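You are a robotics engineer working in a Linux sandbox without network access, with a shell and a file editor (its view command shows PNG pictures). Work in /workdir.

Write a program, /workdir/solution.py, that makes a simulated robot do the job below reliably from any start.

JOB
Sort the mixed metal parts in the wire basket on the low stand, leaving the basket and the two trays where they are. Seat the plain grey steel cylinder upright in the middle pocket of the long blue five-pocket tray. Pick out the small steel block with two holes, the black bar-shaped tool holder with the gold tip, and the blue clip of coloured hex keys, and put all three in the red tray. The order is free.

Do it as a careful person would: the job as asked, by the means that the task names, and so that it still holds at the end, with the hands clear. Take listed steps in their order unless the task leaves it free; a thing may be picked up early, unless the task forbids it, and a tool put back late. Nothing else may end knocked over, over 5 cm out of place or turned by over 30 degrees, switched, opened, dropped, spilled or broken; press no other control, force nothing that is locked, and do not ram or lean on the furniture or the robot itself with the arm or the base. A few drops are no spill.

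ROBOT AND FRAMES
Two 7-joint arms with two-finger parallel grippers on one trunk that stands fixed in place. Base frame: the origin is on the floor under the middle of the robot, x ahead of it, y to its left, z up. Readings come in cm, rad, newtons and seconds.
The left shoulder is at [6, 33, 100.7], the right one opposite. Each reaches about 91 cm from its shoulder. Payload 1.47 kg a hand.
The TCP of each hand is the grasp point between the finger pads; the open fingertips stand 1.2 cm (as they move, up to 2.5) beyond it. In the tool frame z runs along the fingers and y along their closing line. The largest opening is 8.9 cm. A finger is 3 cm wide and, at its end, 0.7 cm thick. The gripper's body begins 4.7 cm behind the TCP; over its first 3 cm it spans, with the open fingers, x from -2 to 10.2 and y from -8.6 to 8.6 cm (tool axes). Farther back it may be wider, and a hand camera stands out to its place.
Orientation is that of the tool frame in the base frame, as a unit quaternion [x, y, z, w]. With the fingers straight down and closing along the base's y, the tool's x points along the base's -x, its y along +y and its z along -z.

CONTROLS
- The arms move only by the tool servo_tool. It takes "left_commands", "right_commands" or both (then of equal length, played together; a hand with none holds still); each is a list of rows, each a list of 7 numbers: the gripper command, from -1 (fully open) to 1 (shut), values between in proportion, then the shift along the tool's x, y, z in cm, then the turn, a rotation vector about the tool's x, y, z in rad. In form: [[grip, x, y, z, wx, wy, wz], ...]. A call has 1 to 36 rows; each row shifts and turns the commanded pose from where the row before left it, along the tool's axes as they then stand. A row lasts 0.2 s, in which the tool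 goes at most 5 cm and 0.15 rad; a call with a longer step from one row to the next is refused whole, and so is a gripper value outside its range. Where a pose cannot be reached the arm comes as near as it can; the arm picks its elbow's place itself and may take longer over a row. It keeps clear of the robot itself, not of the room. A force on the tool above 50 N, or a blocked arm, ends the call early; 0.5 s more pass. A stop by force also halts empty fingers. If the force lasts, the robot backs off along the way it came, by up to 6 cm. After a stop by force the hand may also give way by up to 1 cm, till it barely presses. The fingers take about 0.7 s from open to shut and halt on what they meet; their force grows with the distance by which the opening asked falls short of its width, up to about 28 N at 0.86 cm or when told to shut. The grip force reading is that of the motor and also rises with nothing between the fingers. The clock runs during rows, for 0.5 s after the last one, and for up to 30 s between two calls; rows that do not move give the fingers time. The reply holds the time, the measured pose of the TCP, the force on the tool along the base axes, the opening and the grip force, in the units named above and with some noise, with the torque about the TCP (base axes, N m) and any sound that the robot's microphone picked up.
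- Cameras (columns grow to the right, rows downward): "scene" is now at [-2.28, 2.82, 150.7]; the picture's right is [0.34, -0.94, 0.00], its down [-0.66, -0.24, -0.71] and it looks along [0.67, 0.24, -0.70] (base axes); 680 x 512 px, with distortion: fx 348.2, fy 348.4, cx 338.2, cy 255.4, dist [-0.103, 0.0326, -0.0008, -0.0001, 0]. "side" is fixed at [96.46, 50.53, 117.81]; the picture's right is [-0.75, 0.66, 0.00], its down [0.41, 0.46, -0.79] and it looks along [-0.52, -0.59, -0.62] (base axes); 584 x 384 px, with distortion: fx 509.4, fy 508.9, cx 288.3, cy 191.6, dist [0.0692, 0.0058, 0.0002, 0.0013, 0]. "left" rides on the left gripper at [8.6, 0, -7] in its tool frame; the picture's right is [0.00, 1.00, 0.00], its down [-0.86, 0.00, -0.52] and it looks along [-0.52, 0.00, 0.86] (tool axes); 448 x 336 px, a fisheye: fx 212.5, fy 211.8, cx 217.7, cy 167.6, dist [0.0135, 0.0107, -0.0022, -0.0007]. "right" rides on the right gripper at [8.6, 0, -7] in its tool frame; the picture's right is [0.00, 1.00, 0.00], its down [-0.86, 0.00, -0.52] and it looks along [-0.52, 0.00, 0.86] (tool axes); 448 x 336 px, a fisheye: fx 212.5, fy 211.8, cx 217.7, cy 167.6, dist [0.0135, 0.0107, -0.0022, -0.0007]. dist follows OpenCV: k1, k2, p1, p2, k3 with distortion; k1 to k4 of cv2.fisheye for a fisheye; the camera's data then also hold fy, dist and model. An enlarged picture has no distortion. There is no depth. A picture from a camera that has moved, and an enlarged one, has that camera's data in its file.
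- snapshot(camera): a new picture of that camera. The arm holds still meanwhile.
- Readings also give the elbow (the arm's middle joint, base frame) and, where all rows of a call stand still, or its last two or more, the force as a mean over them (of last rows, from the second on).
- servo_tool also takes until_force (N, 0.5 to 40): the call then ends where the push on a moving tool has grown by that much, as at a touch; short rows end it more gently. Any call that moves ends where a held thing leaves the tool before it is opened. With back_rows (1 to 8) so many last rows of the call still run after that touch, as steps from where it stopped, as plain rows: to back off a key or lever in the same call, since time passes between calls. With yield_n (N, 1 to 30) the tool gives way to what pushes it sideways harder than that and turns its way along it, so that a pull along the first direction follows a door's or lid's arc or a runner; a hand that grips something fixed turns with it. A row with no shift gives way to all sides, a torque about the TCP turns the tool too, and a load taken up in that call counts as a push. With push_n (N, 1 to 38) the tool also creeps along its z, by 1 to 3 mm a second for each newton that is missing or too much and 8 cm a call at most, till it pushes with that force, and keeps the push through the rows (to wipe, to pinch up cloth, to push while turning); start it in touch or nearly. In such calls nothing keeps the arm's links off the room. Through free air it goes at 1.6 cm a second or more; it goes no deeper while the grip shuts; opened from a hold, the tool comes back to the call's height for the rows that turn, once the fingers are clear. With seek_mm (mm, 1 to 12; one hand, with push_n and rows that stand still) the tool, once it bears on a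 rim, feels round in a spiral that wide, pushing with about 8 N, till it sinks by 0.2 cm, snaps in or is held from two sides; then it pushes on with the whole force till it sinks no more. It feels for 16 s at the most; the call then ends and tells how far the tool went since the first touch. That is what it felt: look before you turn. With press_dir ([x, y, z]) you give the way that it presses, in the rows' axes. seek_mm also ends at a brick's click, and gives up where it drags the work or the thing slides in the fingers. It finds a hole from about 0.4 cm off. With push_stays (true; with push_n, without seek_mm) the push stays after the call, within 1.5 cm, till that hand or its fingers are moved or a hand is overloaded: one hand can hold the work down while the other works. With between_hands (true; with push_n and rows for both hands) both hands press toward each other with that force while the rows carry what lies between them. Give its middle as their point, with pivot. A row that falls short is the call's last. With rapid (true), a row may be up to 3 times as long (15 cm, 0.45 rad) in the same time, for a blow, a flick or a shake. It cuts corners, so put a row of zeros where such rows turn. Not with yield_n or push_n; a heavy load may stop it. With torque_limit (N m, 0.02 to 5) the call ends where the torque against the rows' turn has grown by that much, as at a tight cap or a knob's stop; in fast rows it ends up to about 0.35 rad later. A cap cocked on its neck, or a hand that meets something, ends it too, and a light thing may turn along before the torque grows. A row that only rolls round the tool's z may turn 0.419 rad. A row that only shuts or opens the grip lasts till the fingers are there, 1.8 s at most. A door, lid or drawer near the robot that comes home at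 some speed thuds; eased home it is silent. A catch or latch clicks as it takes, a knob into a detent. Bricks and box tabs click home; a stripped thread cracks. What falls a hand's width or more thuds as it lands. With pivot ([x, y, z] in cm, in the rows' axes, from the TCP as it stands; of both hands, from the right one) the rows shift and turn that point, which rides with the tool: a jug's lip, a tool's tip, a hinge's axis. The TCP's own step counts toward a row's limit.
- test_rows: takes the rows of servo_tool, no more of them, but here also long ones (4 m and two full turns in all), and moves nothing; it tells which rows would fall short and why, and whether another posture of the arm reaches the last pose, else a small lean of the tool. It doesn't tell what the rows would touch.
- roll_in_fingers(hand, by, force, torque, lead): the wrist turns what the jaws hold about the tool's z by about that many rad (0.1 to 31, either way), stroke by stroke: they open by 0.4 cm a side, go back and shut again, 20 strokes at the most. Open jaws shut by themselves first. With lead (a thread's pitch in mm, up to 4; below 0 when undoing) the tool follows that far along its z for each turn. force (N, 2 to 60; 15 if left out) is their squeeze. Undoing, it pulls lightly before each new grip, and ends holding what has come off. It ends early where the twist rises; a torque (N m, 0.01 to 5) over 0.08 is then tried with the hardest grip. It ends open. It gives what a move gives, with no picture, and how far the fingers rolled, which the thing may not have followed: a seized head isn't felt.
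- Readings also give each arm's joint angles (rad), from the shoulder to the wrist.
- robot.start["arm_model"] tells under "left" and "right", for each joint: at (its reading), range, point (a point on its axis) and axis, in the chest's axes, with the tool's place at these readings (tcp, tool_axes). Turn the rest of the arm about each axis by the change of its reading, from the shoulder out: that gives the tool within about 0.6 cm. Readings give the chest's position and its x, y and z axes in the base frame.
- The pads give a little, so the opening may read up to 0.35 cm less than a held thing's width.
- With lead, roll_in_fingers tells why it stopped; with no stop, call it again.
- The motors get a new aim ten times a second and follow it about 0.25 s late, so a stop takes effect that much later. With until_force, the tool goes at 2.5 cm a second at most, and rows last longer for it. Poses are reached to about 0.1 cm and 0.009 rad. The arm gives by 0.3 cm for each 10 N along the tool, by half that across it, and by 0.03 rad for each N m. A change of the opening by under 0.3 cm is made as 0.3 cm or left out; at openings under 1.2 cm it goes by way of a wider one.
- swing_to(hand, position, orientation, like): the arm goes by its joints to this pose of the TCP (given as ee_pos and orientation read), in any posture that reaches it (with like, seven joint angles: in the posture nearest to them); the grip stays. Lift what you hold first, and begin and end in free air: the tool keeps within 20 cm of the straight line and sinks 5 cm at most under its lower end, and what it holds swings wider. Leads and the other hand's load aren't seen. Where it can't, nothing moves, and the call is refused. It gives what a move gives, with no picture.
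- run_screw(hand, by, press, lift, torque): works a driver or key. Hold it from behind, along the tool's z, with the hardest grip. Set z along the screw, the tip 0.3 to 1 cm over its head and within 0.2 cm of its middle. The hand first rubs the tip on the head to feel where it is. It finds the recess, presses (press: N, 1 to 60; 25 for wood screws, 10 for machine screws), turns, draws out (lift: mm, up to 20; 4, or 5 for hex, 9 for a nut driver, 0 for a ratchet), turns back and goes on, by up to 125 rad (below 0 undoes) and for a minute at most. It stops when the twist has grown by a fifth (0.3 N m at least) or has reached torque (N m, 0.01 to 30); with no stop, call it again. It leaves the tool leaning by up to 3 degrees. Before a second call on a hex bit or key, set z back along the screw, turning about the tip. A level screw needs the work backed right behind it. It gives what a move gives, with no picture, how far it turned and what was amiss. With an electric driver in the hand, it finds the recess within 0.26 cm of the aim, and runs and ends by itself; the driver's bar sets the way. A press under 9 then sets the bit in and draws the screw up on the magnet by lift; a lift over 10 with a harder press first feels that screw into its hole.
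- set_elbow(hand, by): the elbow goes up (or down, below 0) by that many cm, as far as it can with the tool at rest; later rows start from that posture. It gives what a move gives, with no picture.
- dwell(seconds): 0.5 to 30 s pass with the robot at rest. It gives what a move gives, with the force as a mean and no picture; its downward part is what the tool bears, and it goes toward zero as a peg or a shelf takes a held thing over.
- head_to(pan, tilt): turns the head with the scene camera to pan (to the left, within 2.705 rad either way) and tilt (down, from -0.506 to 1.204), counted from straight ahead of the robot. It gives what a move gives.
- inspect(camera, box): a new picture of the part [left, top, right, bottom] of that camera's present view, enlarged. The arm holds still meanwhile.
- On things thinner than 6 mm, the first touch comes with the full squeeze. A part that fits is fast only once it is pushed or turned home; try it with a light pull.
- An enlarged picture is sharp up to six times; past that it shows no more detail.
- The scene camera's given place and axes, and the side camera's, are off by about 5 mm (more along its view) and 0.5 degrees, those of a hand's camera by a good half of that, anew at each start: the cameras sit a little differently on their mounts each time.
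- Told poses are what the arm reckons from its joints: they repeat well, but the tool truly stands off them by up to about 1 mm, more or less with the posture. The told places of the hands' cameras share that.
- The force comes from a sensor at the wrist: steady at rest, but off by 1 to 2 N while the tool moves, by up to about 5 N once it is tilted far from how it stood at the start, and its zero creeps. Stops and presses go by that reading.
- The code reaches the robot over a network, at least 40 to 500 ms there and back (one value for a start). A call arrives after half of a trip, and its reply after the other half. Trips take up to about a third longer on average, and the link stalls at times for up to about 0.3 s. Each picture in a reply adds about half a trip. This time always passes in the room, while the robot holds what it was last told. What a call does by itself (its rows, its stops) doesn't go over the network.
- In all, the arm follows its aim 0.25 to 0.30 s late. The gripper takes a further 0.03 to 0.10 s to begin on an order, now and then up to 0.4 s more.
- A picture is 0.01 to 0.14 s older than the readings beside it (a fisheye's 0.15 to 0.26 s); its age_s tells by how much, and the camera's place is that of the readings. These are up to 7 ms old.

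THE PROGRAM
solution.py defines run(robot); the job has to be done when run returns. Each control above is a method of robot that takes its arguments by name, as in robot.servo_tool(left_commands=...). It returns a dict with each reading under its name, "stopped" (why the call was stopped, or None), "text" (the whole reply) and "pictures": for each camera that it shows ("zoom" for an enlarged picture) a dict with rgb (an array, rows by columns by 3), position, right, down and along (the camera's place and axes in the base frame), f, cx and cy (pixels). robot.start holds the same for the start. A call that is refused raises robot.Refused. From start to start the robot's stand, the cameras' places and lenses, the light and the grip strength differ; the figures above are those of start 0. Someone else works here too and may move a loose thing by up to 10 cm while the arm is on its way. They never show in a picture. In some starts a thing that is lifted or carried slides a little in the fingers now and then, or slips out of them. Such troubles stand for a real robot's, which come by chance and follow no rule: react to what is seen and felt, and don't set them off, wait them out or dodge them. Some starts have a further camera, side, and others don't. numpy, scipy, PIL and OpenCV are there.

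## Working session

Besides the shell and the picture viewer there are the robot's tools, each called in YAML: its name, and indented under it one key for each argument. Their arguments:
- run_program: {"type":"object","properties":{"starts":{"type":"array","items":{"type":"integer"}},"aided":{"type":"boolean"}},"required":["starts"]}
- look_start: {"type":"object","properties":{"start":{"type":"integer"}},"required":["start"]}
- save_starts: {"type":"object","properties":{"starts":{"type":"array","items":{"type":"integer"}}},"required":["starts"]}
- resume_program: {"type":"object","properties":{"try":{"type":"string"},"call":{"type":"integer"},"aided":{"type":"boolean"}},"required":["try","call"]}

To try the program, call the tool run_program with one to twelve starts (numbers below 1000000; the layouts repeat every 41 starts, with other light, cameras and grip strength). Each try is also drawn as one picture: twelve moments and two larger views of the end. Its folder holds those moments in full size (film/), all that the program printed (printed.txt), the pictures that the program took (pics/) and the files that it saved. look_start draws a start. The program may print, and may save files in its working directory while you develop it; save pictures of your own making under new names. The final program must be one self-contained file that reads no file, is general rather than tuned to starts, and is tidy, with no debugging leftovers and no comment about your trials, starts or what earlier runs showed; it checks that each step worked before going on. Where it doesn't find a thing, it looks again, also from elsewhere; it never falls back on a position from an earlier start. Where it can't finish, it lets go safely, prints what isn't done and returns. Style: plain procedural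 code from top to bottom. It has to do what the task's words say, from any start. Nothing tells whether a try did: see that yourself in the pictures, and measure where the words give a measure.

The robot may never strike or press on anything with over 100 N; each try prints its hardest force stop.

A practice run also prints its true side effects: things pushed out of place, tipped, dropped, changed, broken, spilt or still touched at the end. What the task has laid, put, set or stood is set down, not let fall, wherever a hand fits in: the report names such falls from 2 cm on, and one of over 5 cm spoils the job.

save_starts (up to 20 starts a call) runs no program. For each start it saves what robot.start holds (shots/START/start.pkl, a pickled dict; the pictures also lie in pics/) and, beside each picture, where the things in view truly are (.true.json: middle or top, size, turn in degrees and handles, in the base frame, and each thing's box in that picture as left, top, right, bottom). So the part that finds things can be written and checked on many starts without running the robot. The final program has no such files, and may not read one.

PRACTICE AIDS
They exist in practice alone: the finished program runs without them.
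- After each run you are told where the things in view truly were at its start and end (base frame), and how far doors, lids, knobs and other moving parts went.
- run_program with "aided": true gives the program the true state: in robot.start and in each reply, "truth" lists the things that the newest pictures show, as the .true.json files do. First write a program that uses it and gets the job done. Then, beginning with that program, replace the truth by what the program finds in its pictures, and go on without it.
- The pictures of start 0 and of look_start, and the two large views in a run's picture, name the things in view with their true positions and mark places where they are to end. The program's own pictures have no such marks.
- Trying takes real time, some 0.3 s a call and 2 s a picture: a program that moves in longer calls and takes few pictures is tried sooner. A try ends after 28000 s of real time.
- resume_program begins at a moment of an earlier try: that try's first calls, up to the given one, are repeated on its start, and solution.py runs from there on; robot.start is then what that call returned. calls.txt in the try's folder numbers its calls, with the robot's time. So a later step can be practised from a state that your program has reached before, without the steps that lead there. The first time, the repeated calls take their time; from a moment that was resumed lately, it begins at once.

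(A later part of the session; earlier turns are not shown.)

```bash
cd /workdir && wc -l src/*.py && cat src/a_head.py src/b_geom.py
```

```text
   81 src/a_head.py
  269 src/b_geom.py
  301 src/c_vision.py
  311 src/d_plan.py
  151 src/e_move.py
  136 src/f_look.py
  239 src/g_task.py
 1488 total
"""Sort the parts in the wire basket: the cylinder into the middle pocket, the rest into the red tray.

Lengths are in cm and angles in rad. A pose is a 4 x 4 matrix in the base frame. Each thing's own
frame sits in its middle, with x along its length and z up when it lies or stands as usual.
"""
from collections import Counter
from itertools import product
from types import SimpleNamespace

import cv2
import numpy as np
from scipy.ndimage import gaussian_filter1d, maximum_filter1d
from scipy.spatial.transform import Rotation

# ---------------------------------------------------------------- what is known about the things

SIZE = {
    "keys": np.array([10.5, 3.6, 2.8]),
    "block": np.array([5.6, 2.6, 1.8]),
    "holder": np.array([12.0, 2.0, 2.0]),
    "cylinder": np.array([4.5, 4.5, 6.0]),
    "red": np.array([17.0, 9.0, 4.0]),
    "blue": np.array([25.6, 5.4, 1.6]),
}
WEIGHT = {"keys": 1.6, "block": 2.0, "holder": 3.7, "cylinder": 7.3}
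WORDS = {"keys": "hex key clip", "block": "steel block", "holder": "tool holder",
         "cylinder": "steel cylinder", "red": "red tray", "blue": "pocket tray"}
PARTS = ("keys", "block", "holder", "cylinder")
TRAYS = ("blue", "red")
WALL, FLOOR = 0.3, 0.4                # how thick these are in both trays
RIM = np.array([27.8, 17.5, 14.4])    # the basket's rim: half length, half width, height
RIM_RADIUS = 0.45
TRAY_SIDE = {"keys": 1, "block": -1}  # the red tray's wall that a part lies against
TRAY_PITCH = {"keys": [0], "block": [0], "holder": [0, 5, 10]}  # in degrees, as a part goes into that tray
TRAY_YAW = {"keys": [0, 4, -4], "block": [0, 5, -5], "holder": [0, -4, -8]}

# ---------------------------------------------------------------- and about the robot

SHOULDER = {"left": np.array([6.0, 33.0, 100.7]), "right": np.array([6.0, -33.0, 100.7])}
UPPER_ARM, FOREARM = 29.76, 35.11     # shoulder to elbow, and elbow to wrist joint
FOREARM_KINK = 0.223                  # between the latter line and the forearm's axis
WRIST_BACK, WRIST_ASIDE = 24.67, 7.6  # the wrist joint behind the TCP and off the tool's axis
WRIST_RADIUS = 3.9
FULL_OPENING = 8.9
PAD_HALF, FINGER = 1.55, 1.4          # half a pad's width, and a finger's thickness
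TILTS = np.radians([-30, -20, -10, 0, 8, 15, 19, 23, 27, 31, 35])
STEEP = 0.7                           # the cosine of the greatest lean of the hand
TIPPING = 1.12                        # how far a part is tipped to set it up or to lay it down
AWKWARD = 1.5                         # the cost from which a grasp is a last resort
HOVER = 4.4                           # the height over a grasp from which the hand takes a last look
RISES = (0.0, HOVER / 2, HOVER)
SAG = 1.3                             # extra room under a load, in case it slides in the fingers
RELEASE = 0.5                         # how much the fingers open to let go
PRESS = 0.4                           # how far past a touch the fingers aim, to draw a part along
TOUCH, BUMP, SHOVE = 2.0, 4.0, 12.0   # the forces (N) that end a careful move, a low travel and a push
PARK_HEIGHT = 92.0
GATE_HEIGHT = 22.0                    # over the basket's floor, where the elbow may swing
ELBOW_UP = [0.0, -0.3, 0.0, 2.4, 0.0, 0.8, 0.0]
CORNERS = np.array(list(product((-1.0, 1.0), repeat=3)))
UP = np.array([0.0, 0.0, 1.0])

# ---------------------------------------------------------------- and about pictures

COLOURS = ["red", "blue", "yellow", "grey", "dark", "shine", "black", "any"]
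ALIKE = {"keys": ["blue"], "blue": ["keys"], "block": ["cylinder", "holder"], "cylinder": ["block", "holder"]}
RUN = 14                              # points along each short run of an edge
WIDE, COARSE, FINE = (3, 2, 1.2), (1.2, 0.7), (0.4, 0.3)  # how far from an edge the picture is searched, step by step
FREE = np.diag([1.0, 1.0, 1.0, 0.3, 0.3, 0.3])
FLAT, LEVEL = FREE[[0, 1, 5]], FREE[[0, 1, 2, 5]]
CLEAR, FAINT = 0.45, 0.3              # how well a thing must show: at a first look, and at the least
HEAD_TURNS = [(0.0, 0.9), (0.5, 0.9), (-0.5, 0.9), (0.0, 0.6), (0.0, 1.15)]
VIEWPOINTS = [[(6, -12), (-9, -12)], [(14, -6), (-2, -3)], [(-15, -6), (2, -18)]]  # over the basket, in pairs


class Trouble(Exception):
    """A step did not work; the job looks again and starts that step anew."""


class Slip(Trouble):
    """A part has slid in the fingers, or out of them."""


# ---------------------------------------------------------------- poses


def shift(x=0.0, y=0.0, z=0.0):
    pose = np.eye(4)
    pose[:3, 3] = x, y, z
    return pose


def turn(x=0.0, y=0.0, z=0.0):
    pose = np.eye(4)
    pose[:3, :3] = Rotation.from_rotvec([x, y, z]).as_matrix()
    return pose


def nudged(pose, step):
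    """The pose shifted by step[:3] and turned about its own middle by step[3:], in base axes."""
    result = turn(*step[3:6]) @ pose
    result[:3, 3] = pose[:3, 3] + step[:3]
    return result


def raised(poses, height):
    return shift(z=height) @ poses


def carried(pose, points):
    return np.asarray(points) @ pose[:3, :3].T + pose[:3, 3]


def heading(pose):
    return np.arctan2(pose[1, 0], pose[0, 0])


def lean(tilt):
    """The tool with its camera ahead and its fingers down, leaning forward by tilt."""
    return turn(y=-tilt) @ turn(x=np.pi)


def difference(start, end):
    """The shift and the rotation vector, in base axes, that lead from one pose to another."""
    return np.r_[end[:3, 3] - start[:3, 3], Rotation.from_matrix(end[:3, :3] @ start[:3, :3].T).as_rotvec()]


def between(start, end, step, swing):
    """Poses on the straight way to end, at most step cm and swing rad apart."""
    way = difference(start, end)
    count = int(max(1, np.ceil(np.linalg.norm(way[:3]) / step), np.ceil(np.linalg.norm(way[3:]) / swing)))
    return [nudged(start, way * (i + 1) / count) for i in range(count)]


def half_height(name, pose):
    """How far a thing in this pose reaches below its middle."""
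    if name == "cylinder":
        return SIZE[name][2] / 2 * abs(pose[2, 2]) + SIZE[name][0] / 2 * np.hypot(pose[2, 0], pose[2, 1])
    return np.abs(pose[2, :3]) @ SIZE[name] / 2


def lying_frames(name, pose):
    """The thing's frame renamed so that z is its most upward axis, with the sizes along the new axes.

    There is one for each way that x can point; the fingers close along y.
    """
    if name == "cylinder":
        axis = pose[:3, 2] * np.sign(pose[2, 2] + 1e-9)
        frame = pose.copy()
        if axis[2] > 0.7:
            across = np.cross(axis, [1.0, 0.0, 0.0])
            across /= np.linalg.norm(across)
            frame[:3, :3] = np.column_stack([np.cross(across, axis), across, axis])
            return [(frame @ turn(z=angle), SIZE[name]) for angle in np.radians(range(0, 360, 15))]
        across = np.cross(UP, axis) / np.linalg.norm(axis[:2])
        frame[:3, :3] = np.column_stack([axis, across, np.cross(axis, across)])
        return [(frame @ turn(z=angle), SIZE[name][::-1]) for angle in (0, np.pi)]
    top = np.argmax(np.abs(pose[2, :3]))
    frames = []
    for first, sign in product([k for k in range(3) if k != top], (1, -1)):
        x, z = pose[:3, first] * sign, pose[:3, top] * np.sign(pose[2, top])
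        frame = pose.copy()
        frame[:3, :3] = np.column_stack([x, np.cross(z, x), z])
        frames.append((frame, SIZE[name][[first, 3 - first - top, top]]))
    return frames


# ---------------------------------------------------------------- shapes as boxes, and gaps between them


def spans(*limits):
    """Middles and half sizes of boxes given as (x0, x1, y0, y1, z0, z1)."""
    limits = np.array(limits, float).reshape(-1, 3, 2)
    return limits.mean(2), np.abs(limits[:, :, 1] - limits[:, :, 0]) / 2


def fingertip(width):
    """How far the fingertips stand beyond the TCP; they swing back as they open."""
    return np.sqrt(5.47 ** 2 - (width / 2 - 0.75) ** 2) - 2.9


def hand_shape(width):
    tip, inner = fingertip(width), width / 2
    knuckle = np.interp(width, [0, 3.3, 5.6, 8.9], [5.3, 6.7, 7.7, 8.6])
    limits = []
    for s in (1, -1):
        limits += [(-PAD_HALF, PAD_HALF, s * inner, s * (inner + 0.7), tip - 4.1, tip),
                   (-0.85, 0.85, s * (inner + 0.7), s * (inner + 1.4), tip - 4.1, tip - 0.75),
                   (-1.4, 1.4, s * (inner + 0.3), s * (inner + 1.9), tip - 6.5, tip - 4.0),
                   (-1.0, 1.0, s * (inner + 1.5), s * (inner + 3.2), tip - 7.0, tip - 4.8),
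                   (-0.7, 0.7, s * (inner + 3.0), s * knuckle, tip - 11.0, tip - 5.8)]
    limits += [(-2.9, 2.9, -5.2, 5.2, -8, -4.7), (-3.35, 3.35, -5.2, 5.2, -12, -8),
               (-3.8, 3.8, -5.2, 5.2, -15.5, -12), (-3.8, 3.8, -5.4, 3.8, -21.5, -15.5),
               (-5.7, -3.3, -2.2, 2.2, -12, -8),
               (7.4, 10.9, -1.5, 1.5, -10.0, -6.7), (3.3, 8.0, -0.6, 0.6, -12.8, -9)]
    return spans(*limits)


def thing_boxes(name, pose):
    """A thing as a list of (pose, half size)."""
    half = SIZE[name] / 2
    if name == "cylinder":
        return [(pose @ turn(z=k * np.pi / 4), half * [1, np.tan(np.pi / 8), 1]) for k in range(4)]
    if name != "red":
        return [(pose, half)]
    x, y, z = half
    middles, halves = spans((-x, x, -y, y, -z, FLOOR - z), (-x, x, y - WALL, y, -z, z), (-x, x, -y, WALL - y, -z, z),
                            (x - WALL, x, -y, y, -z, z), (-x, WALL - x, -y, y, -z, z))
    return [(pose @ shift(*middle), size) for middle, size in zip(middles, halves)]


def basket_boxes(basket):
    """The basket's four walls, its handles, and the room taken by the bracket beside it."""
    x, y, z = RIM
    r = RIM_RADIUS
    limits = [(14, x + 10, -y - 9, -y - 3.6, z + 6.5, z + 12)]
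    for s in (1, -1):
        limits += [(-x, x, s * (y - r), s * (y + r), 0, z + r - 0.15), (s * (x - r), s * (x + r), -y, y, 0, z + r),
                   (s * x, s * (x + 1.7), -12, 12, z, z + 6.8)]
    return [(basket @ shift(*middle), size) for middle, size in zip(*spans(*limits))]


def surroundings(job, without=(), room=0.15):
    """Everything that hand and load must keep off, each box with the room to be left around it."""
    boxes = [(job.basket @ shift(z=-5), np.array([RIM[0], RIM[1], 5.0]), 0.2)]
    boxes += [(*box, 0.5) for box in basket_boxes(job.basket)]
    for name, pose in job.poses.items():
        if name not in without:
            boxes += [(*box, room) for box in thing_boxes(name, pose)]
    return boxes


def gaps(poses, shape, boxes):
    """For each pose of a shape, its least spare distance from the boxes (separating axes)."""
    poses = np.asarray(poses, np.float32).reshape(-1, 4, 4)
    middles, halves = (np.asarray(part, np.float32).reshape(-1, 3) for part in shape)
    least = np.full(len(poses), 9.0, np.float32)
    own_axes = np.broadcast_to(np.eye(3, dtype=np.float32), (len(poses), 3, 3))
    for pose, half, room in boxes:
        axes = pose[:3, :3].T.astype(np.float32) @ poses[:, :3, :3]
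        offset = (pose[:3, 3].astype(np.float32) - poses[:, None, :3, 3]) @ poses[:, :3, :3]
        mixed = np.cross(own_axes[:, :, None], axes[:, None]).reshape(-1, 9, 3)
        length = np.linalg.norm(mixed, axis=2, keepdims=True)
        lines = np.concatenate([own_axes, axes, np.where(length > 0.02, mixed / (length + 1e-9), axes[:, :1])], 1)
        extent = np.abs(lines @ axes.transpose(0, 2, 1)) @ half.astype(np.float32)
        apart = np.abs(lines @ offset.transpose(0, 2, 1) - lines @ middles.T) - np.abs(lines) @ halves.T
        least = np.minimum(least, (apart - extent[:, :, None]).max(1).min(1) - room)
    return least


def thing_gaps(name, poses, boxes):
    return np.min([gaps(poses @ pose, (np.zeros(3), half), boxes) for pose, half in thing_boxes(name, np.eye(4))], 0)


def unit(vectors):
    return vectors / (np.linalg.norm(vectors, axis=-1, keepdims=True) + 1e-9)


def spare_reach(hand, tools):
    """The reach left at each tool pose; below zero also where the wrist would twist or lean too far."""
    tools = np.reshape(tools, (-1, 4, 4))
    back = SHOULDER[hand] - tools[:, :3, 3] + WRIST_BACK * tools[:, :3, 2]
    along = np.sum(back * tools[:, :3, 2], 1)
    aside = np.linalg.norm(back - along[:, None] * tools[:, :3, 2], axis=1)
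    spare = UPPER_ARM + FOREARM - 0.25 - np.hypot(along, aside - WRIST_ASIDE)
    facing = np.sum(unit(tools[:, :2, 3] - SHOULDER[hand][:2]) * tools[:, :2, 0], 1)
    return np.where((facing > -0.55) & (tools[:, 2, 2] < -STEEP), spare, -9.0)


def wrist_gaps(job, tools, joint, hinge, forearm):
    """The spare room between the wrist, taken as a few balls, and what stands up around the basket."""
    behind = tools[:, :3, 3] - WRIST_BACK * tools[:, :3, 2]
    balls = np.stack([behind + 4.2 * tools[:, :3, 2], behind - 1.6 * tools[:, :3, 2], joint + 3 * hinge, joint - hinge,
                      joint - 5 * hinge, joint - 4 * hinge + 6 * forearm, joint + 12 * forearm], 1)
    outside = [np.abs(carried(np.linalg.inv(pose), balls)) - half for pose, half in basket_boxes(job.basket)]
    return np.linalg.norm(np.maximum(outside, 0), axis=3).min((0, 2)) - WRIST_RADIUS - 0.5


def wrist_posture(hand, tools, swivel):
    """The wrist's joint, its hinge and the forearm's direction, with the elbow turned so far from straight up."""
    z = tools[:, :3, 2]
    joint = behind = tools[:, :3, 3] - WRIST_BACK * z
    for _ in range(4):
        back = SHOULDER[hand] - joint
        length = np.linalg.norm(back, axis=1, keepdims=True)
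        bend = np.arccos(np.minimum((FOREARM ** 2 + length ** 2 - UPPER_ARM ** 2) / (2 * FOREARM * length), 1))
        left = unit(np.cross(back, UP))
        elbow = np.cross(left, back / length) * np.cos(swivel) + left * np.sin(swivel)
        forearm = back / length * np.cos(bend + FOREARM_KINK) + elbow * np.sin(bend + FOREARM_KINK)
        hinge = unit(np.cross(z, forearm))
        joint = behind + WRIST_ASIDE * np.cross(hinge, z)
    return joint, hinge, forearm


def hand_gaps(job, hand, tools, width, boxes):
    """The spare room of the hand among the boxes, and of the wrist in the better of two postures."""
    tools = np.reshape(tools, (-1, 4, 4))
    wrist = np.maximum(*[wrist_gaps(job, tools, *wrist_posture(hand, tools, swivel)) for swivel in (0.0, 0.3)])
    return np.minimum(gaps(tools, hand_shape(width), boxes), wrist - 0.3)


# ---------------------------------------------------------------- the arm's joints


def arm_pose(job, hand, joints):
    """The tool's pose at these joint angles, the joints' points and axes, and how the joints move the tool."""
    model = job.robot.start["arm_model"][hand]
    points, axes = np.array([*model["point"], model["tcp"]]), np.array([*model["axis"], *model["tool_axes"]])
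    for i, change in enumerate(joints - model["at"]):
        rotation = cv2.Rodrigues(axes[i] * change)[0]
        points[i + 1:] = (points[i + 1:] - points[i]) @ rotation.T + points[i]
        axes[i + 1:] = axes[i + 1:] @ rotation.T
    points += job.robot.start["chest position"]
    tool = shift(*points[7])
    tool[:3, :3] = axes[7:].T
    return tool, points, axes, np.r_[np.cross(axes[:7], points[7] - points[:7]).T, axes[:7].T]


def joints_at(job, hand, joints, goal):
    """The joint angles at a pose near by: the arm gets there with the least turn of its joints."""
    for _ in range(2):
        tool, _, _, slopes = arm_pose(job, hand, joints)
        damping = np.diag([0.3] * 3 + [3e-5] * 3)
        joints = joints + slopes.T @ np.linalg.solve(slopes @ slopes.T + damping, difference(tool, goal))
    return joints


def arm_room(job, hand, joints, way):
    """The least spare room of the wrist as the arm goes through the poses of the way from these joint angles."""
    states = []
    for before, after in zip(way, way[1:]):
        for pose in between(before, after, 2.0, 0.1):
            joints = joints_at(job, hand, joints, pose)
            _, points, axes, _ = arm_pose(job, hand, joints)
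            states.append((pose, points[5], axes[5], -axes[4]))
    return wrist_gaps(job, *map(np.array, zip(*states))).min()


def postures(job, hand, joints):
    """Other joint angles for the same pose of the tool, with the elbow swung ever farther to either side."""
    tool = arm_pose(job, hand, joints)[0]
    found = []
    for sign in (1, -1):
        swung, direction = joints, sign * np.eye(7)[2]
        for count in range(1, 31):
            free = np.linalg.svd(arm_pose(job, hand, swung)[3])[2][-1]
            direction = free * np.sign(free @ direction)
            swung = joints_at(job, hand, swung + 0.1 * direction, tool)
            if count % 3 == 0 and abs(swung[2]) < 0.9 and np.abs(swung[[4, 6]]).max() < 2.6:
                found.append(swung)
    return found
```

```bash
cd /workdir && cat src/c_vision.py
```

```text
# ---------------------------------------------------------------- the things' edges, as the cameras see them


def runs_between(start, end, length):
    """Evenly spaced values from start to end, in runs that cover at most 2 cm of the length each."""
    count = int(np.ceil(length / 2.0 - 1e-6))
    share = (np.arange(count * RUN).reshape(count, RUN, 1) + 0.5) / max(count * RUN, 1)
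    return start + share * (np.asarray(end) - start)


def slab(colour, half, radius=0.0, pose=np.eye(4)):
    """The edges of a box with rounded upright corners; one without height is a mark on a face.

    Each edge is a run of points, the normals of the two faces that meet there and the way outward, a length, a colour.
    """
    def facing(angle):
        return np.concatenate([np.cos(angle), np.sin(angle), 0 * angle], -1)

    height = half[2] * UP
    middles = np.array([[1, 1, 0], [-1, 1, 0], [-1, -1, 0], [1, -1, 0], [1, 1, 0]]) * (np.array(half) - radius)
    outline, edges = [], []
    for quarter, (middle, following) in enumerate(zip(middles, middles[1:])):
        angles = np.linspace(quarter, quarter + 1, 9 if radius else 2)[:, None] * np.pi / 2
        outline += [(middle + radius * normals, normals)
                    for normals in facing(runs_between(angles[0], angles[-1], radius * np.pi / 2))]
        outline += [(points + radius * facing(angles[-1]), facing(angles[-1]))
                    for points in runs_between(middle, following, np.linalg.norm(following - middle))]
        for one, other in zip(facing(angles), facing(angles[1:])):
            edges += [(middle + radius * unit(one + other) + points, one, other, one + other)
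                      for points in runs_between(-height, height, 2 * half[2])]
    for points, normals in outline:
        if half[2]:
            edges += [(points + s * height, normals, s * UP, normals + s * UP) for s in (1, -1)]
        else:
            edges += [(points, UP, UP, normals)]
    return [(carried(pose, points), [(normal + 0 * points) @ pose[:3, :3].T for normal in normals],
             np.linalg.norm(np.diff(points, axis=0), axis=1).sum(), COLOURS.index(colour)) for points, *normals in edges]


def edge_models():
    """The edges of everything that is looked for, each in its own frame; the fingers are fully open."""
    sideways = turn(x=np.pi / 2)
    slabs = {
        "keys": [slab("blue", (5.22, 1.33, 0.23), 0.25, shift(y=y) @ sideways) for y in (1.55, -1.55)]
        + [slab("yellow", (3.8, 0.36, 0.2), 0.0, shift(-0.5, -0.85, 0.95))],
        "block": [slab("grey", SIZE["block"] / 2 - 0.03)]
        + [slab("dark", (0.59, 0.59, 0), 0.59, shift(x, 0, 0.9)) for x in (0.72, -1.48)],
        "holder": [slab("dark", SIZE["holder"] / 2), slab("yellow", (0.6, 0.6, 0.15), 0.0, shift(5.6, -0.3, 1.15))],
        "cylinder": [slab("grey", (2.22, 2.22, 2.93), 2.22)],
        "red": [slab("red", SIZE["red"] / 2, 1.1), slab("any", (8.2, 4.2, 0), 0.8, shift(z=2))],
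        "blue": [slab("blue", SIZE["blue"] / 2)]
        + [slab("any", (2.38, 2.4, 0), 0.0, shift(5.06 * k, 0, 0.8)) for k in range(-2, 3)],
        "basket": [slab("shine", (RIM[0], 0.35, 0.35), 0.0, shift(0, s * RIM[1], RIM[2])) for s in (1, -1)]
        + [slab("shine", (0.35, RIM[1], 0.35), 0.0, shift(s * RIM[0], 0, RIM[2])) for s in (1, -1)],
        "fingers": [slab("black", (1.45, 1.86, 0), 0.3, shift(0, s * 4.47, -0.83) @ turn(x=s * np.pi / 2)) for s in (1, -1)]
        + [slab("black", (1.5, 0.23, 0.6), 0.0, shift(0, s * 4.98, 0.45)) for s in (1, -1)],
    }
    return {name: [np.array(column) for column in zip(*sum(parts, []))] for name, parts in slabs.items()}


# ---------------------------------------------------------------- pictures


def camera_pose(picture):
    pose = shift(*picture["position"])
    pose[:3, :3] = np.column_stack([picture["right"], picture["down"], picture["along"]])
    return pose


def project(picture, camera, points):
    """The pixels at which a camera in this pose sees the points."""
    local = carried(np.linalg.inv(camera), points)
    if picture.get("model") == "fisheye":
        angle = np.arctan2(np.linalg.norm(local[..., :2], axis=-1, keepdims=True), local[..., 2:])
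        flat = unit(local[..., :2]) * angle * np.polyval([*picture["dist"][::-1], 1], angle ** 2)
    else:
        flat = local[..., :2] / np.maximum(local[..., 2:], 0.1)
    return flat * [picture["f"], picture.get("fy", picture["f"])] + [picture["cx"], picture["cy"]]


def colour_maps(rgb, scale):
    """How much each pixel looks like each of the COLOURS; scale is in pixels per cm. Steel is told from mesh as plain."""
    def above(value, level, spread):
        return np.clip(0.5 + (value - level) / spread, 0, 1)

    def disc(size):
        return cv2.getStructuringElement(cv2.MORPH_ELLIPSE, (2 * max(int(size * scale / 2), 2) + 1,) * 2)

    r, g, b = cv2.split(cv2.GaussianBlur(rgb, (0, 0), max(0.6, 0.03 * scale)))
    grey = (r + g + b) / 3
    red, blue = above((r - g - abs(g - b)) / (r + 25), 0.2, 0.2), above((b - r) / (b + 150), 0.1, 0.05)
    yellow = above((np.minimum(r, g) - b) / (r + 40), 0.25, 0.16)
    green = above((g - np.maximum(r, b)) / (g + 40), 0.12, 0.1)
    wires = cv2.morphologyEx(grey, cv2.MORPH_TOPHAT, disc(0.45)) / (grey + 25)
    mesh = cv2.morphologyEx(cv2.morphologyEx(wires, cv2.MORPH_CLOSE, disc(0.65)), cv2.MORPH_OPEN, disc(0.45))
    plain = 1 - np.max([above(mesh / (np.percentile(mesh, 80) + 0.01), 0.42, 0.4), red, blue, yellow, green], 0)
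    dark = plain * above(4 * (b - g) - g, -30, 24) * above(-g, -90, 20)
    shine = above(cv2.morphologyEx(grey, cv2.MORPH_TOPHAT, disc(2.2)), 60, 100) * above(grey, 130, 100)
    return cv2.merge([red, blue, yellow, plain, dark, shine, above(-grey, -25, 50)])


def view_of(job, camera, picture, distance):
    """A picture balanced on its grey parts, with its camera's pose, its colour maps, and the hand that is in it."""
    rgb = picture["rgb"].astype(np.float32)
    neutral = rgb[np.ptp(rgb, axis=2) < 0.3 * rgb.max(2)]
    rgb *= 128 / neutral[neutral[:, 1] >= np.median(neutral[:, 1])].mean(0)
    hand = []
    if camera in SHOULDER:
        hand = [(job.tool[camera] @ shift(*middle), half + 0.15)
                for middle, half in zip(*hand_shape(job.now[camera + "_width"]))]
    return SimpleNamespace(picture=picture, pose=camera_pose(picture) @ job.mounts.get(camera, np.eye(4)), hand=hand,
                           rgb=np.sqrt(rgb / 255), maps=colour_maps(rgb, picture["f"] / distance))


def sample(view, image, points):
    """The image's values at points of the room; not a number where they are outside the picture."""
    pixels = project(view.picture, view.pose, points).astype(np.float32)
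    values = cv2.remap(image, pixels.reshape(-1, *pixels.shape[-2:]), None, cv2.INTER_LINEAR, borderValue=[np.nan] * 4)
    return values.reshape(*pixels.shape[:-1], -1)


def covered(view, points, boxes, depth):
    """Which points' lines of sight meet a box before this share of the way to them."""
    found = np.zeros(points.shape[:-1], bool)
    for pose, half in boxes:
        eye = (view.pose[:3, 3] - pose[:3, 3]) @ pose[:3, :3]
        way = (points - view.pose[:3, 3]) @ pose[:3, :3] + 1e-9
        middle, spread = -eye / way, np.abs(half / way)
        enter = (middle - spread).max(-1)
        found |= (enter > 0) & (enter < np.minimum((middle + spread).min(-1), depth))
    return found


# ---------------------------------------------------------------- fitting a thing's edges to pictures


def edge_clues(job, view, name, pose, offsets, fine):
    """For each visible run of edge: how much the picture changes at offsets across it, how a step of the pose
    moves it, and its length; also the length of all runs in the picture, hidden or not.

    A coarse look wants the thing's colour to end at its outline; a fine one takes any change at any edge.
    """
    points, normals, lengths, colours = job.edges[name]
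    points, normals = carried(pose, points), normals @ pose[:3, :3].T
    sight = unit(points - view.pose[:3, 3])
    front = np.sum(normals[:, :2] * sight[:, None], -1) < 0
    bend = np.sum(normals[:, 0] * normals[:, 1], -1)
    seen = (front[:, 0] != front[:, 1]) | (front.all(1) & ((bend > 0.999) | (fine & (bend < 0.5))))
    seen &= (fine | (colours != COLOURS.index("any"))[:, None]) & np.isfinite(sample(view, view.rgb, points)[..., 0])
    total = lengths @ seen.mean(1)
    seen[seen] = ~covered(view, points[seen], view.hand, np.inf)
    for other in job.poses.keys() - {name}:
        blends = not fine and other in ALIKE.get(name, ())
        depth = np.where(blends & (colours == colours[0]), np.inf, 0.99).repeat(seen.sum(1))
        seen[seen] = ~covered(view, points[seen], thing_boxes(other, job.poses[other]), depth)
    keep = seen.sum(1) > RUN / 2
    if not keep.any():
        return np.zeros((0, len(offsets))), np.zeros((0, 6)), np.zeros(0), [total]
    points, share = points[keep], (seen[keep] / seen[keep].sum(1, keepdims=True))[..., None]
    outward = unit(np.cross(np.gradient(points, axis=1), sight[keep]))
    outward *= np.where(np.sum(outward * normals[keep, 2], -1, keepdims=True) < 0, -1, 1)
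    strips = points[:, :, None] + outward[:, :, None] * offsets[:, None]
    if fine:
        values = sample(view, view.rgb, strips)
        roughness = np.abs(np.diff(values, axis=1, prepend=values[:, 1:2])).mean(-1, keepdims=True)
        profile = np.sum(np.concatenate([values, 3 * roughness], -1) * share[..., None], 1)
        change = np.linalg.norm(gaussian_filter1d(profile, 2.5, 1, order=1, mode="nearest"), axis=-1) * 25
    else:
        profile = np.sum(sample(view, view.maps, strips)[np.arange(keep.sum()), :, :, colours[keep]] * share, 1)
        change = -gaussian_filter1d(profile, 2.5, 1, order=1, mode="nearest") * 6.3
    slopes = np.sum(np.concatenate([outward, np.cross(points - pose[:3, 3], outward)], -1) * share, 1)
    return np.clip(np.nan_to_num(change), 0, 1), slopes, (lengths * seen.mean(1))[keep], [total]


def all_clues(job, views, *details):
    return map(np.concatenate, zip(*(edge_clues(job, view, *details) for view in views)))


def fit(job, views, name, pose, freedom, reaches=COARSE + FINE):
    """Move a pose, by the steps in the rows of freedom, till the thing's edges meet those in the views."""
    for reach in reaches:
        offsets = np.linspace(-reach, reach, 41)
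        change, slopes, lengths, _ = all_clues(job, views, name, pose, offsets, reach in FINE)
        peaks = change * (change == maximum_filter1d(change, 5, 1))
        peaks[:, [0, -1]] = 0
        slopes, step = slopes @ freedom.T, np.zeros(len(freedom))
        for spread in np.geomspace(reach, reach / 5, 6):
            weights = peaks * np.exp(-0.5 * ((offsets - (slopes @ step)[:, None]) / spread) ** 2)
            weighted = slopes.T * lengths * weights.max(1) ** 2
            step = np.linalg.solve(weighted @ slopes + 0.1 * np.eye(len(step)), weighted @ offsets[weights.argmax(1)])
        pose = nudged(pose, step @ freedom)
    return pose


def match(job, views, name, pose):
    """How well the thing's outline and edges in this pose show in the views, from 0 to 1."""
    score = 1.0
    for fine in (False, True):
        change, _, lengths, totals = all_clues(job, views, name, pose, np.linspace(-1, 1, 41) * (0.7 if fine else 1), fine)
        score *= change[:, 20] @ lengths / (0.7 * lengths.sum() + 0.3 * totals.sum() + 2)
    return np.sqrt(score)


def search(job, views, name, frame, area, size):
    """The pose in the frame's level plane, within the area, in which a flat outline of this size is seen best."""
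    cell = 0.8 if name == "basket" else 0.3
    grid = np.stack(np.meshgrid(*(np.arange(-half, half, cell) for half in area), [0.0]), -1)[:, :, 0]
    points, layers = carried(frame, grid), []
    for view in views:
        layer = sample(view, view.maps, points)
        own = layer[..., job.edges[name][3][0]]
        for other in job.poses.keys() & ALIKE.get(name, ()):
            own *= ~covered(view, points, thing_boxes(other, job.poses[other]), np.inf)
        layers.append(np.maximum(own, layer[..., job.edges[name][3][-1] % len(layer.T)]) if name == "keys" else own)
    seen = np.float32(np.nansum(layers, 0) / np.maximum(np.isfinite(layers).sum(0), 1))
    count = int(np.hypot(size[0], size[1]) / 2 / cell) + 5
    patch = np.stack(np.meshgrid(*[np.arange(-count, count + 1) * cell] * 2), -1)
    radius = size[0] / 2 if size[0] == size[1] else 0.0
    best = -np.inf, None
    for yaw in [0.0] if radius else np.arange(0, np.pi, min(6 * cell / size[0], 0.15)):
        beyond = np.abs(patch @ turn(z=yaw)[:2, :2]) - size[:2] / 2 + radius
        distance = (np.linalg.norm(beyond, axis=-1) - radius if radius else beyond.max(-1)) / (1.4 * cell)
        weights = np.exp(-distance ** 2 / 2) * (1 - distance ** 2 if name == "basket" else -distance)
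        scores = cv2.filter2D(seen, -1, weights / np.abs(weights).sum(), borderType=cv2.BORDER_CONSTANT)
        if scores.max() > best[0]:
            best = scores.max(), frame @ shift(*grid.reshape(-1, 3)[scores.argmax()]) @ turn(z=yaw)
    return best


def resting(job, name, pose):
    """The pose nearest to this one in which the thing lies flat on the basket's floor or on a tray's."""
    level = job.basket[2, 3]
    if name in PARTS and any(tray in job.poses and is_over(job, tray, pose) for tray in TRAYS):
        level += FLOOR
    top = lying_frames(name, pose)[0][0][:3, 2]
    flat = nudged(pose, np.r_[0, 0, 0, unit(np.cross(top, UP)) * np.arccos(min(top[2], 1))])
    return raised(flat, level + half_height(name, flat) - flat[2, 3])


def is_over(job, tray, poses):
    return np.all(np.abs((np.linalg.inv(job.poses[tray]) @ poses)[..., :2, 3]) < SIZE[tray][:2] / 2, axis=-1)


def farthest_move(name, pose, other):
    """How far apart two poses of a thing are at its corners, or for the cylinder at the ends of its axis."""
    corners = CORNERS * SIZE[name] / 2 * (UP if name == "cylinder" else 1)
    return np.linalg.norm(carried(pose, corners) - carried(other, corners), axis=1).max()


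def locate(job, views, name, expected):
    """A thing's pose in the basket and how well it shows. It is taken to lie flat unless that clearly fits worse."""
    def score(pose):
        return match(job, views, name, pose)

    ways, flips = [turn()], [turn()]
    if name == "cylinder":
        ways += [turn(y=np.pi / 2)]
    elif name in PARTS:
        ways, flips = ways + [turn(x=np.pi / 2)], [turn(x=x) @ turn(z=z) for x, z in product((0, np.pi), repeat=2)]
    guesses = [] if expected is None else [expected]
    for way, level in product(ways, (0.0, 2.0) if name in PARTS else (0.0,)):
        size = np.abs(way[:3, :3].round()) @ SIZE[name]
        top = search(job, views, name, raised(job.basket, level + size[2]), RIM[:2] - 1, size)[1]
        guesses += [raised(top, -size[2] / 2) @ way]
    flats, loose = [], []
    for guess in guesses:
        for found, pose, freedom in ((flats, resting(job, name, guess), FLAT), (loose, guess, FREE)):
            pose = fit(job, views, name, pose, FLAT, COARSE)
            found.append(fit(job, views, name, max((pose @ flip for flip in flips), key=score), freedom))
    loose = max(loose, key=score)
    flat = max(flats + [fit(job, views, name, resting(job, name, loose), FLAT)], key=score)
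    if name == "block" and score(flat) < CLEAR:
        on_end = [resting(job, name, shift(*carried(flat, [x, 0, 0])) @ turn(z=z) @ turn(y=np.pi / 2))
                  for x, z in product((-1.5, 0.0, 1.5), np.arange(0, 2 * np.pi, 0.7))]
        pose, better = refit(job, views, name, on_end, FLAT)
        if better > max(CLEAR, score(loose)):
            return pose, better
    if farthest_move(name, loose, flat) < 0.8 or score(flat) > 0.87 * score(loose):
        return flat, score(flat)
    return loose, score(loose)


def refit(job, views, name, guesses, freedom):
    """The best of the fits that start at these poses, and how well it shows."""
    poses = [fit(job, views, name, pose, freedom, reaches) for pose in guesses for reaches in (FINE, COARSE + FINE)]
    scores = [match(job, views, name, pose) for pose in poses]
    return poses[np.argmax(scores)], max(scores)


def locate_held(job, view, name, tool, expected):
    """The pose of a thing between the pads, where it can slide down and swing."""
    view, pads = SimpleNamespace(**{**vars(view), "hand": []}), tool @ shift(z=1.5)
    across = np.r_[tool[:3, 1], 0, 0, 0]
    ahead = np.r_[unit(np.cross(tool[:3, 1], UP)), 0, 0, 0]
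    swing = np.r_[np.cross(tool[:3, 1], (expected - pads)[:3, 3]), tool[:3, 1]]
    steady, score = refit(job, [view], name, [expected], np.array([ahead, across]))
    guesses = [raised(pads @ turn(y=angle) @ np.linalg.inv(pads) @ expected, -slide)
               for angle, slide in product((0, 0.25, -0.25, 0.5, -0.5), (0, 0.9, 1.8))]
    loose, better = refit(job, [view], name, guesses, np.array([across, FREE[2], 0.3 * swing]))
    return steady if score > 0.87 * better else loose
```

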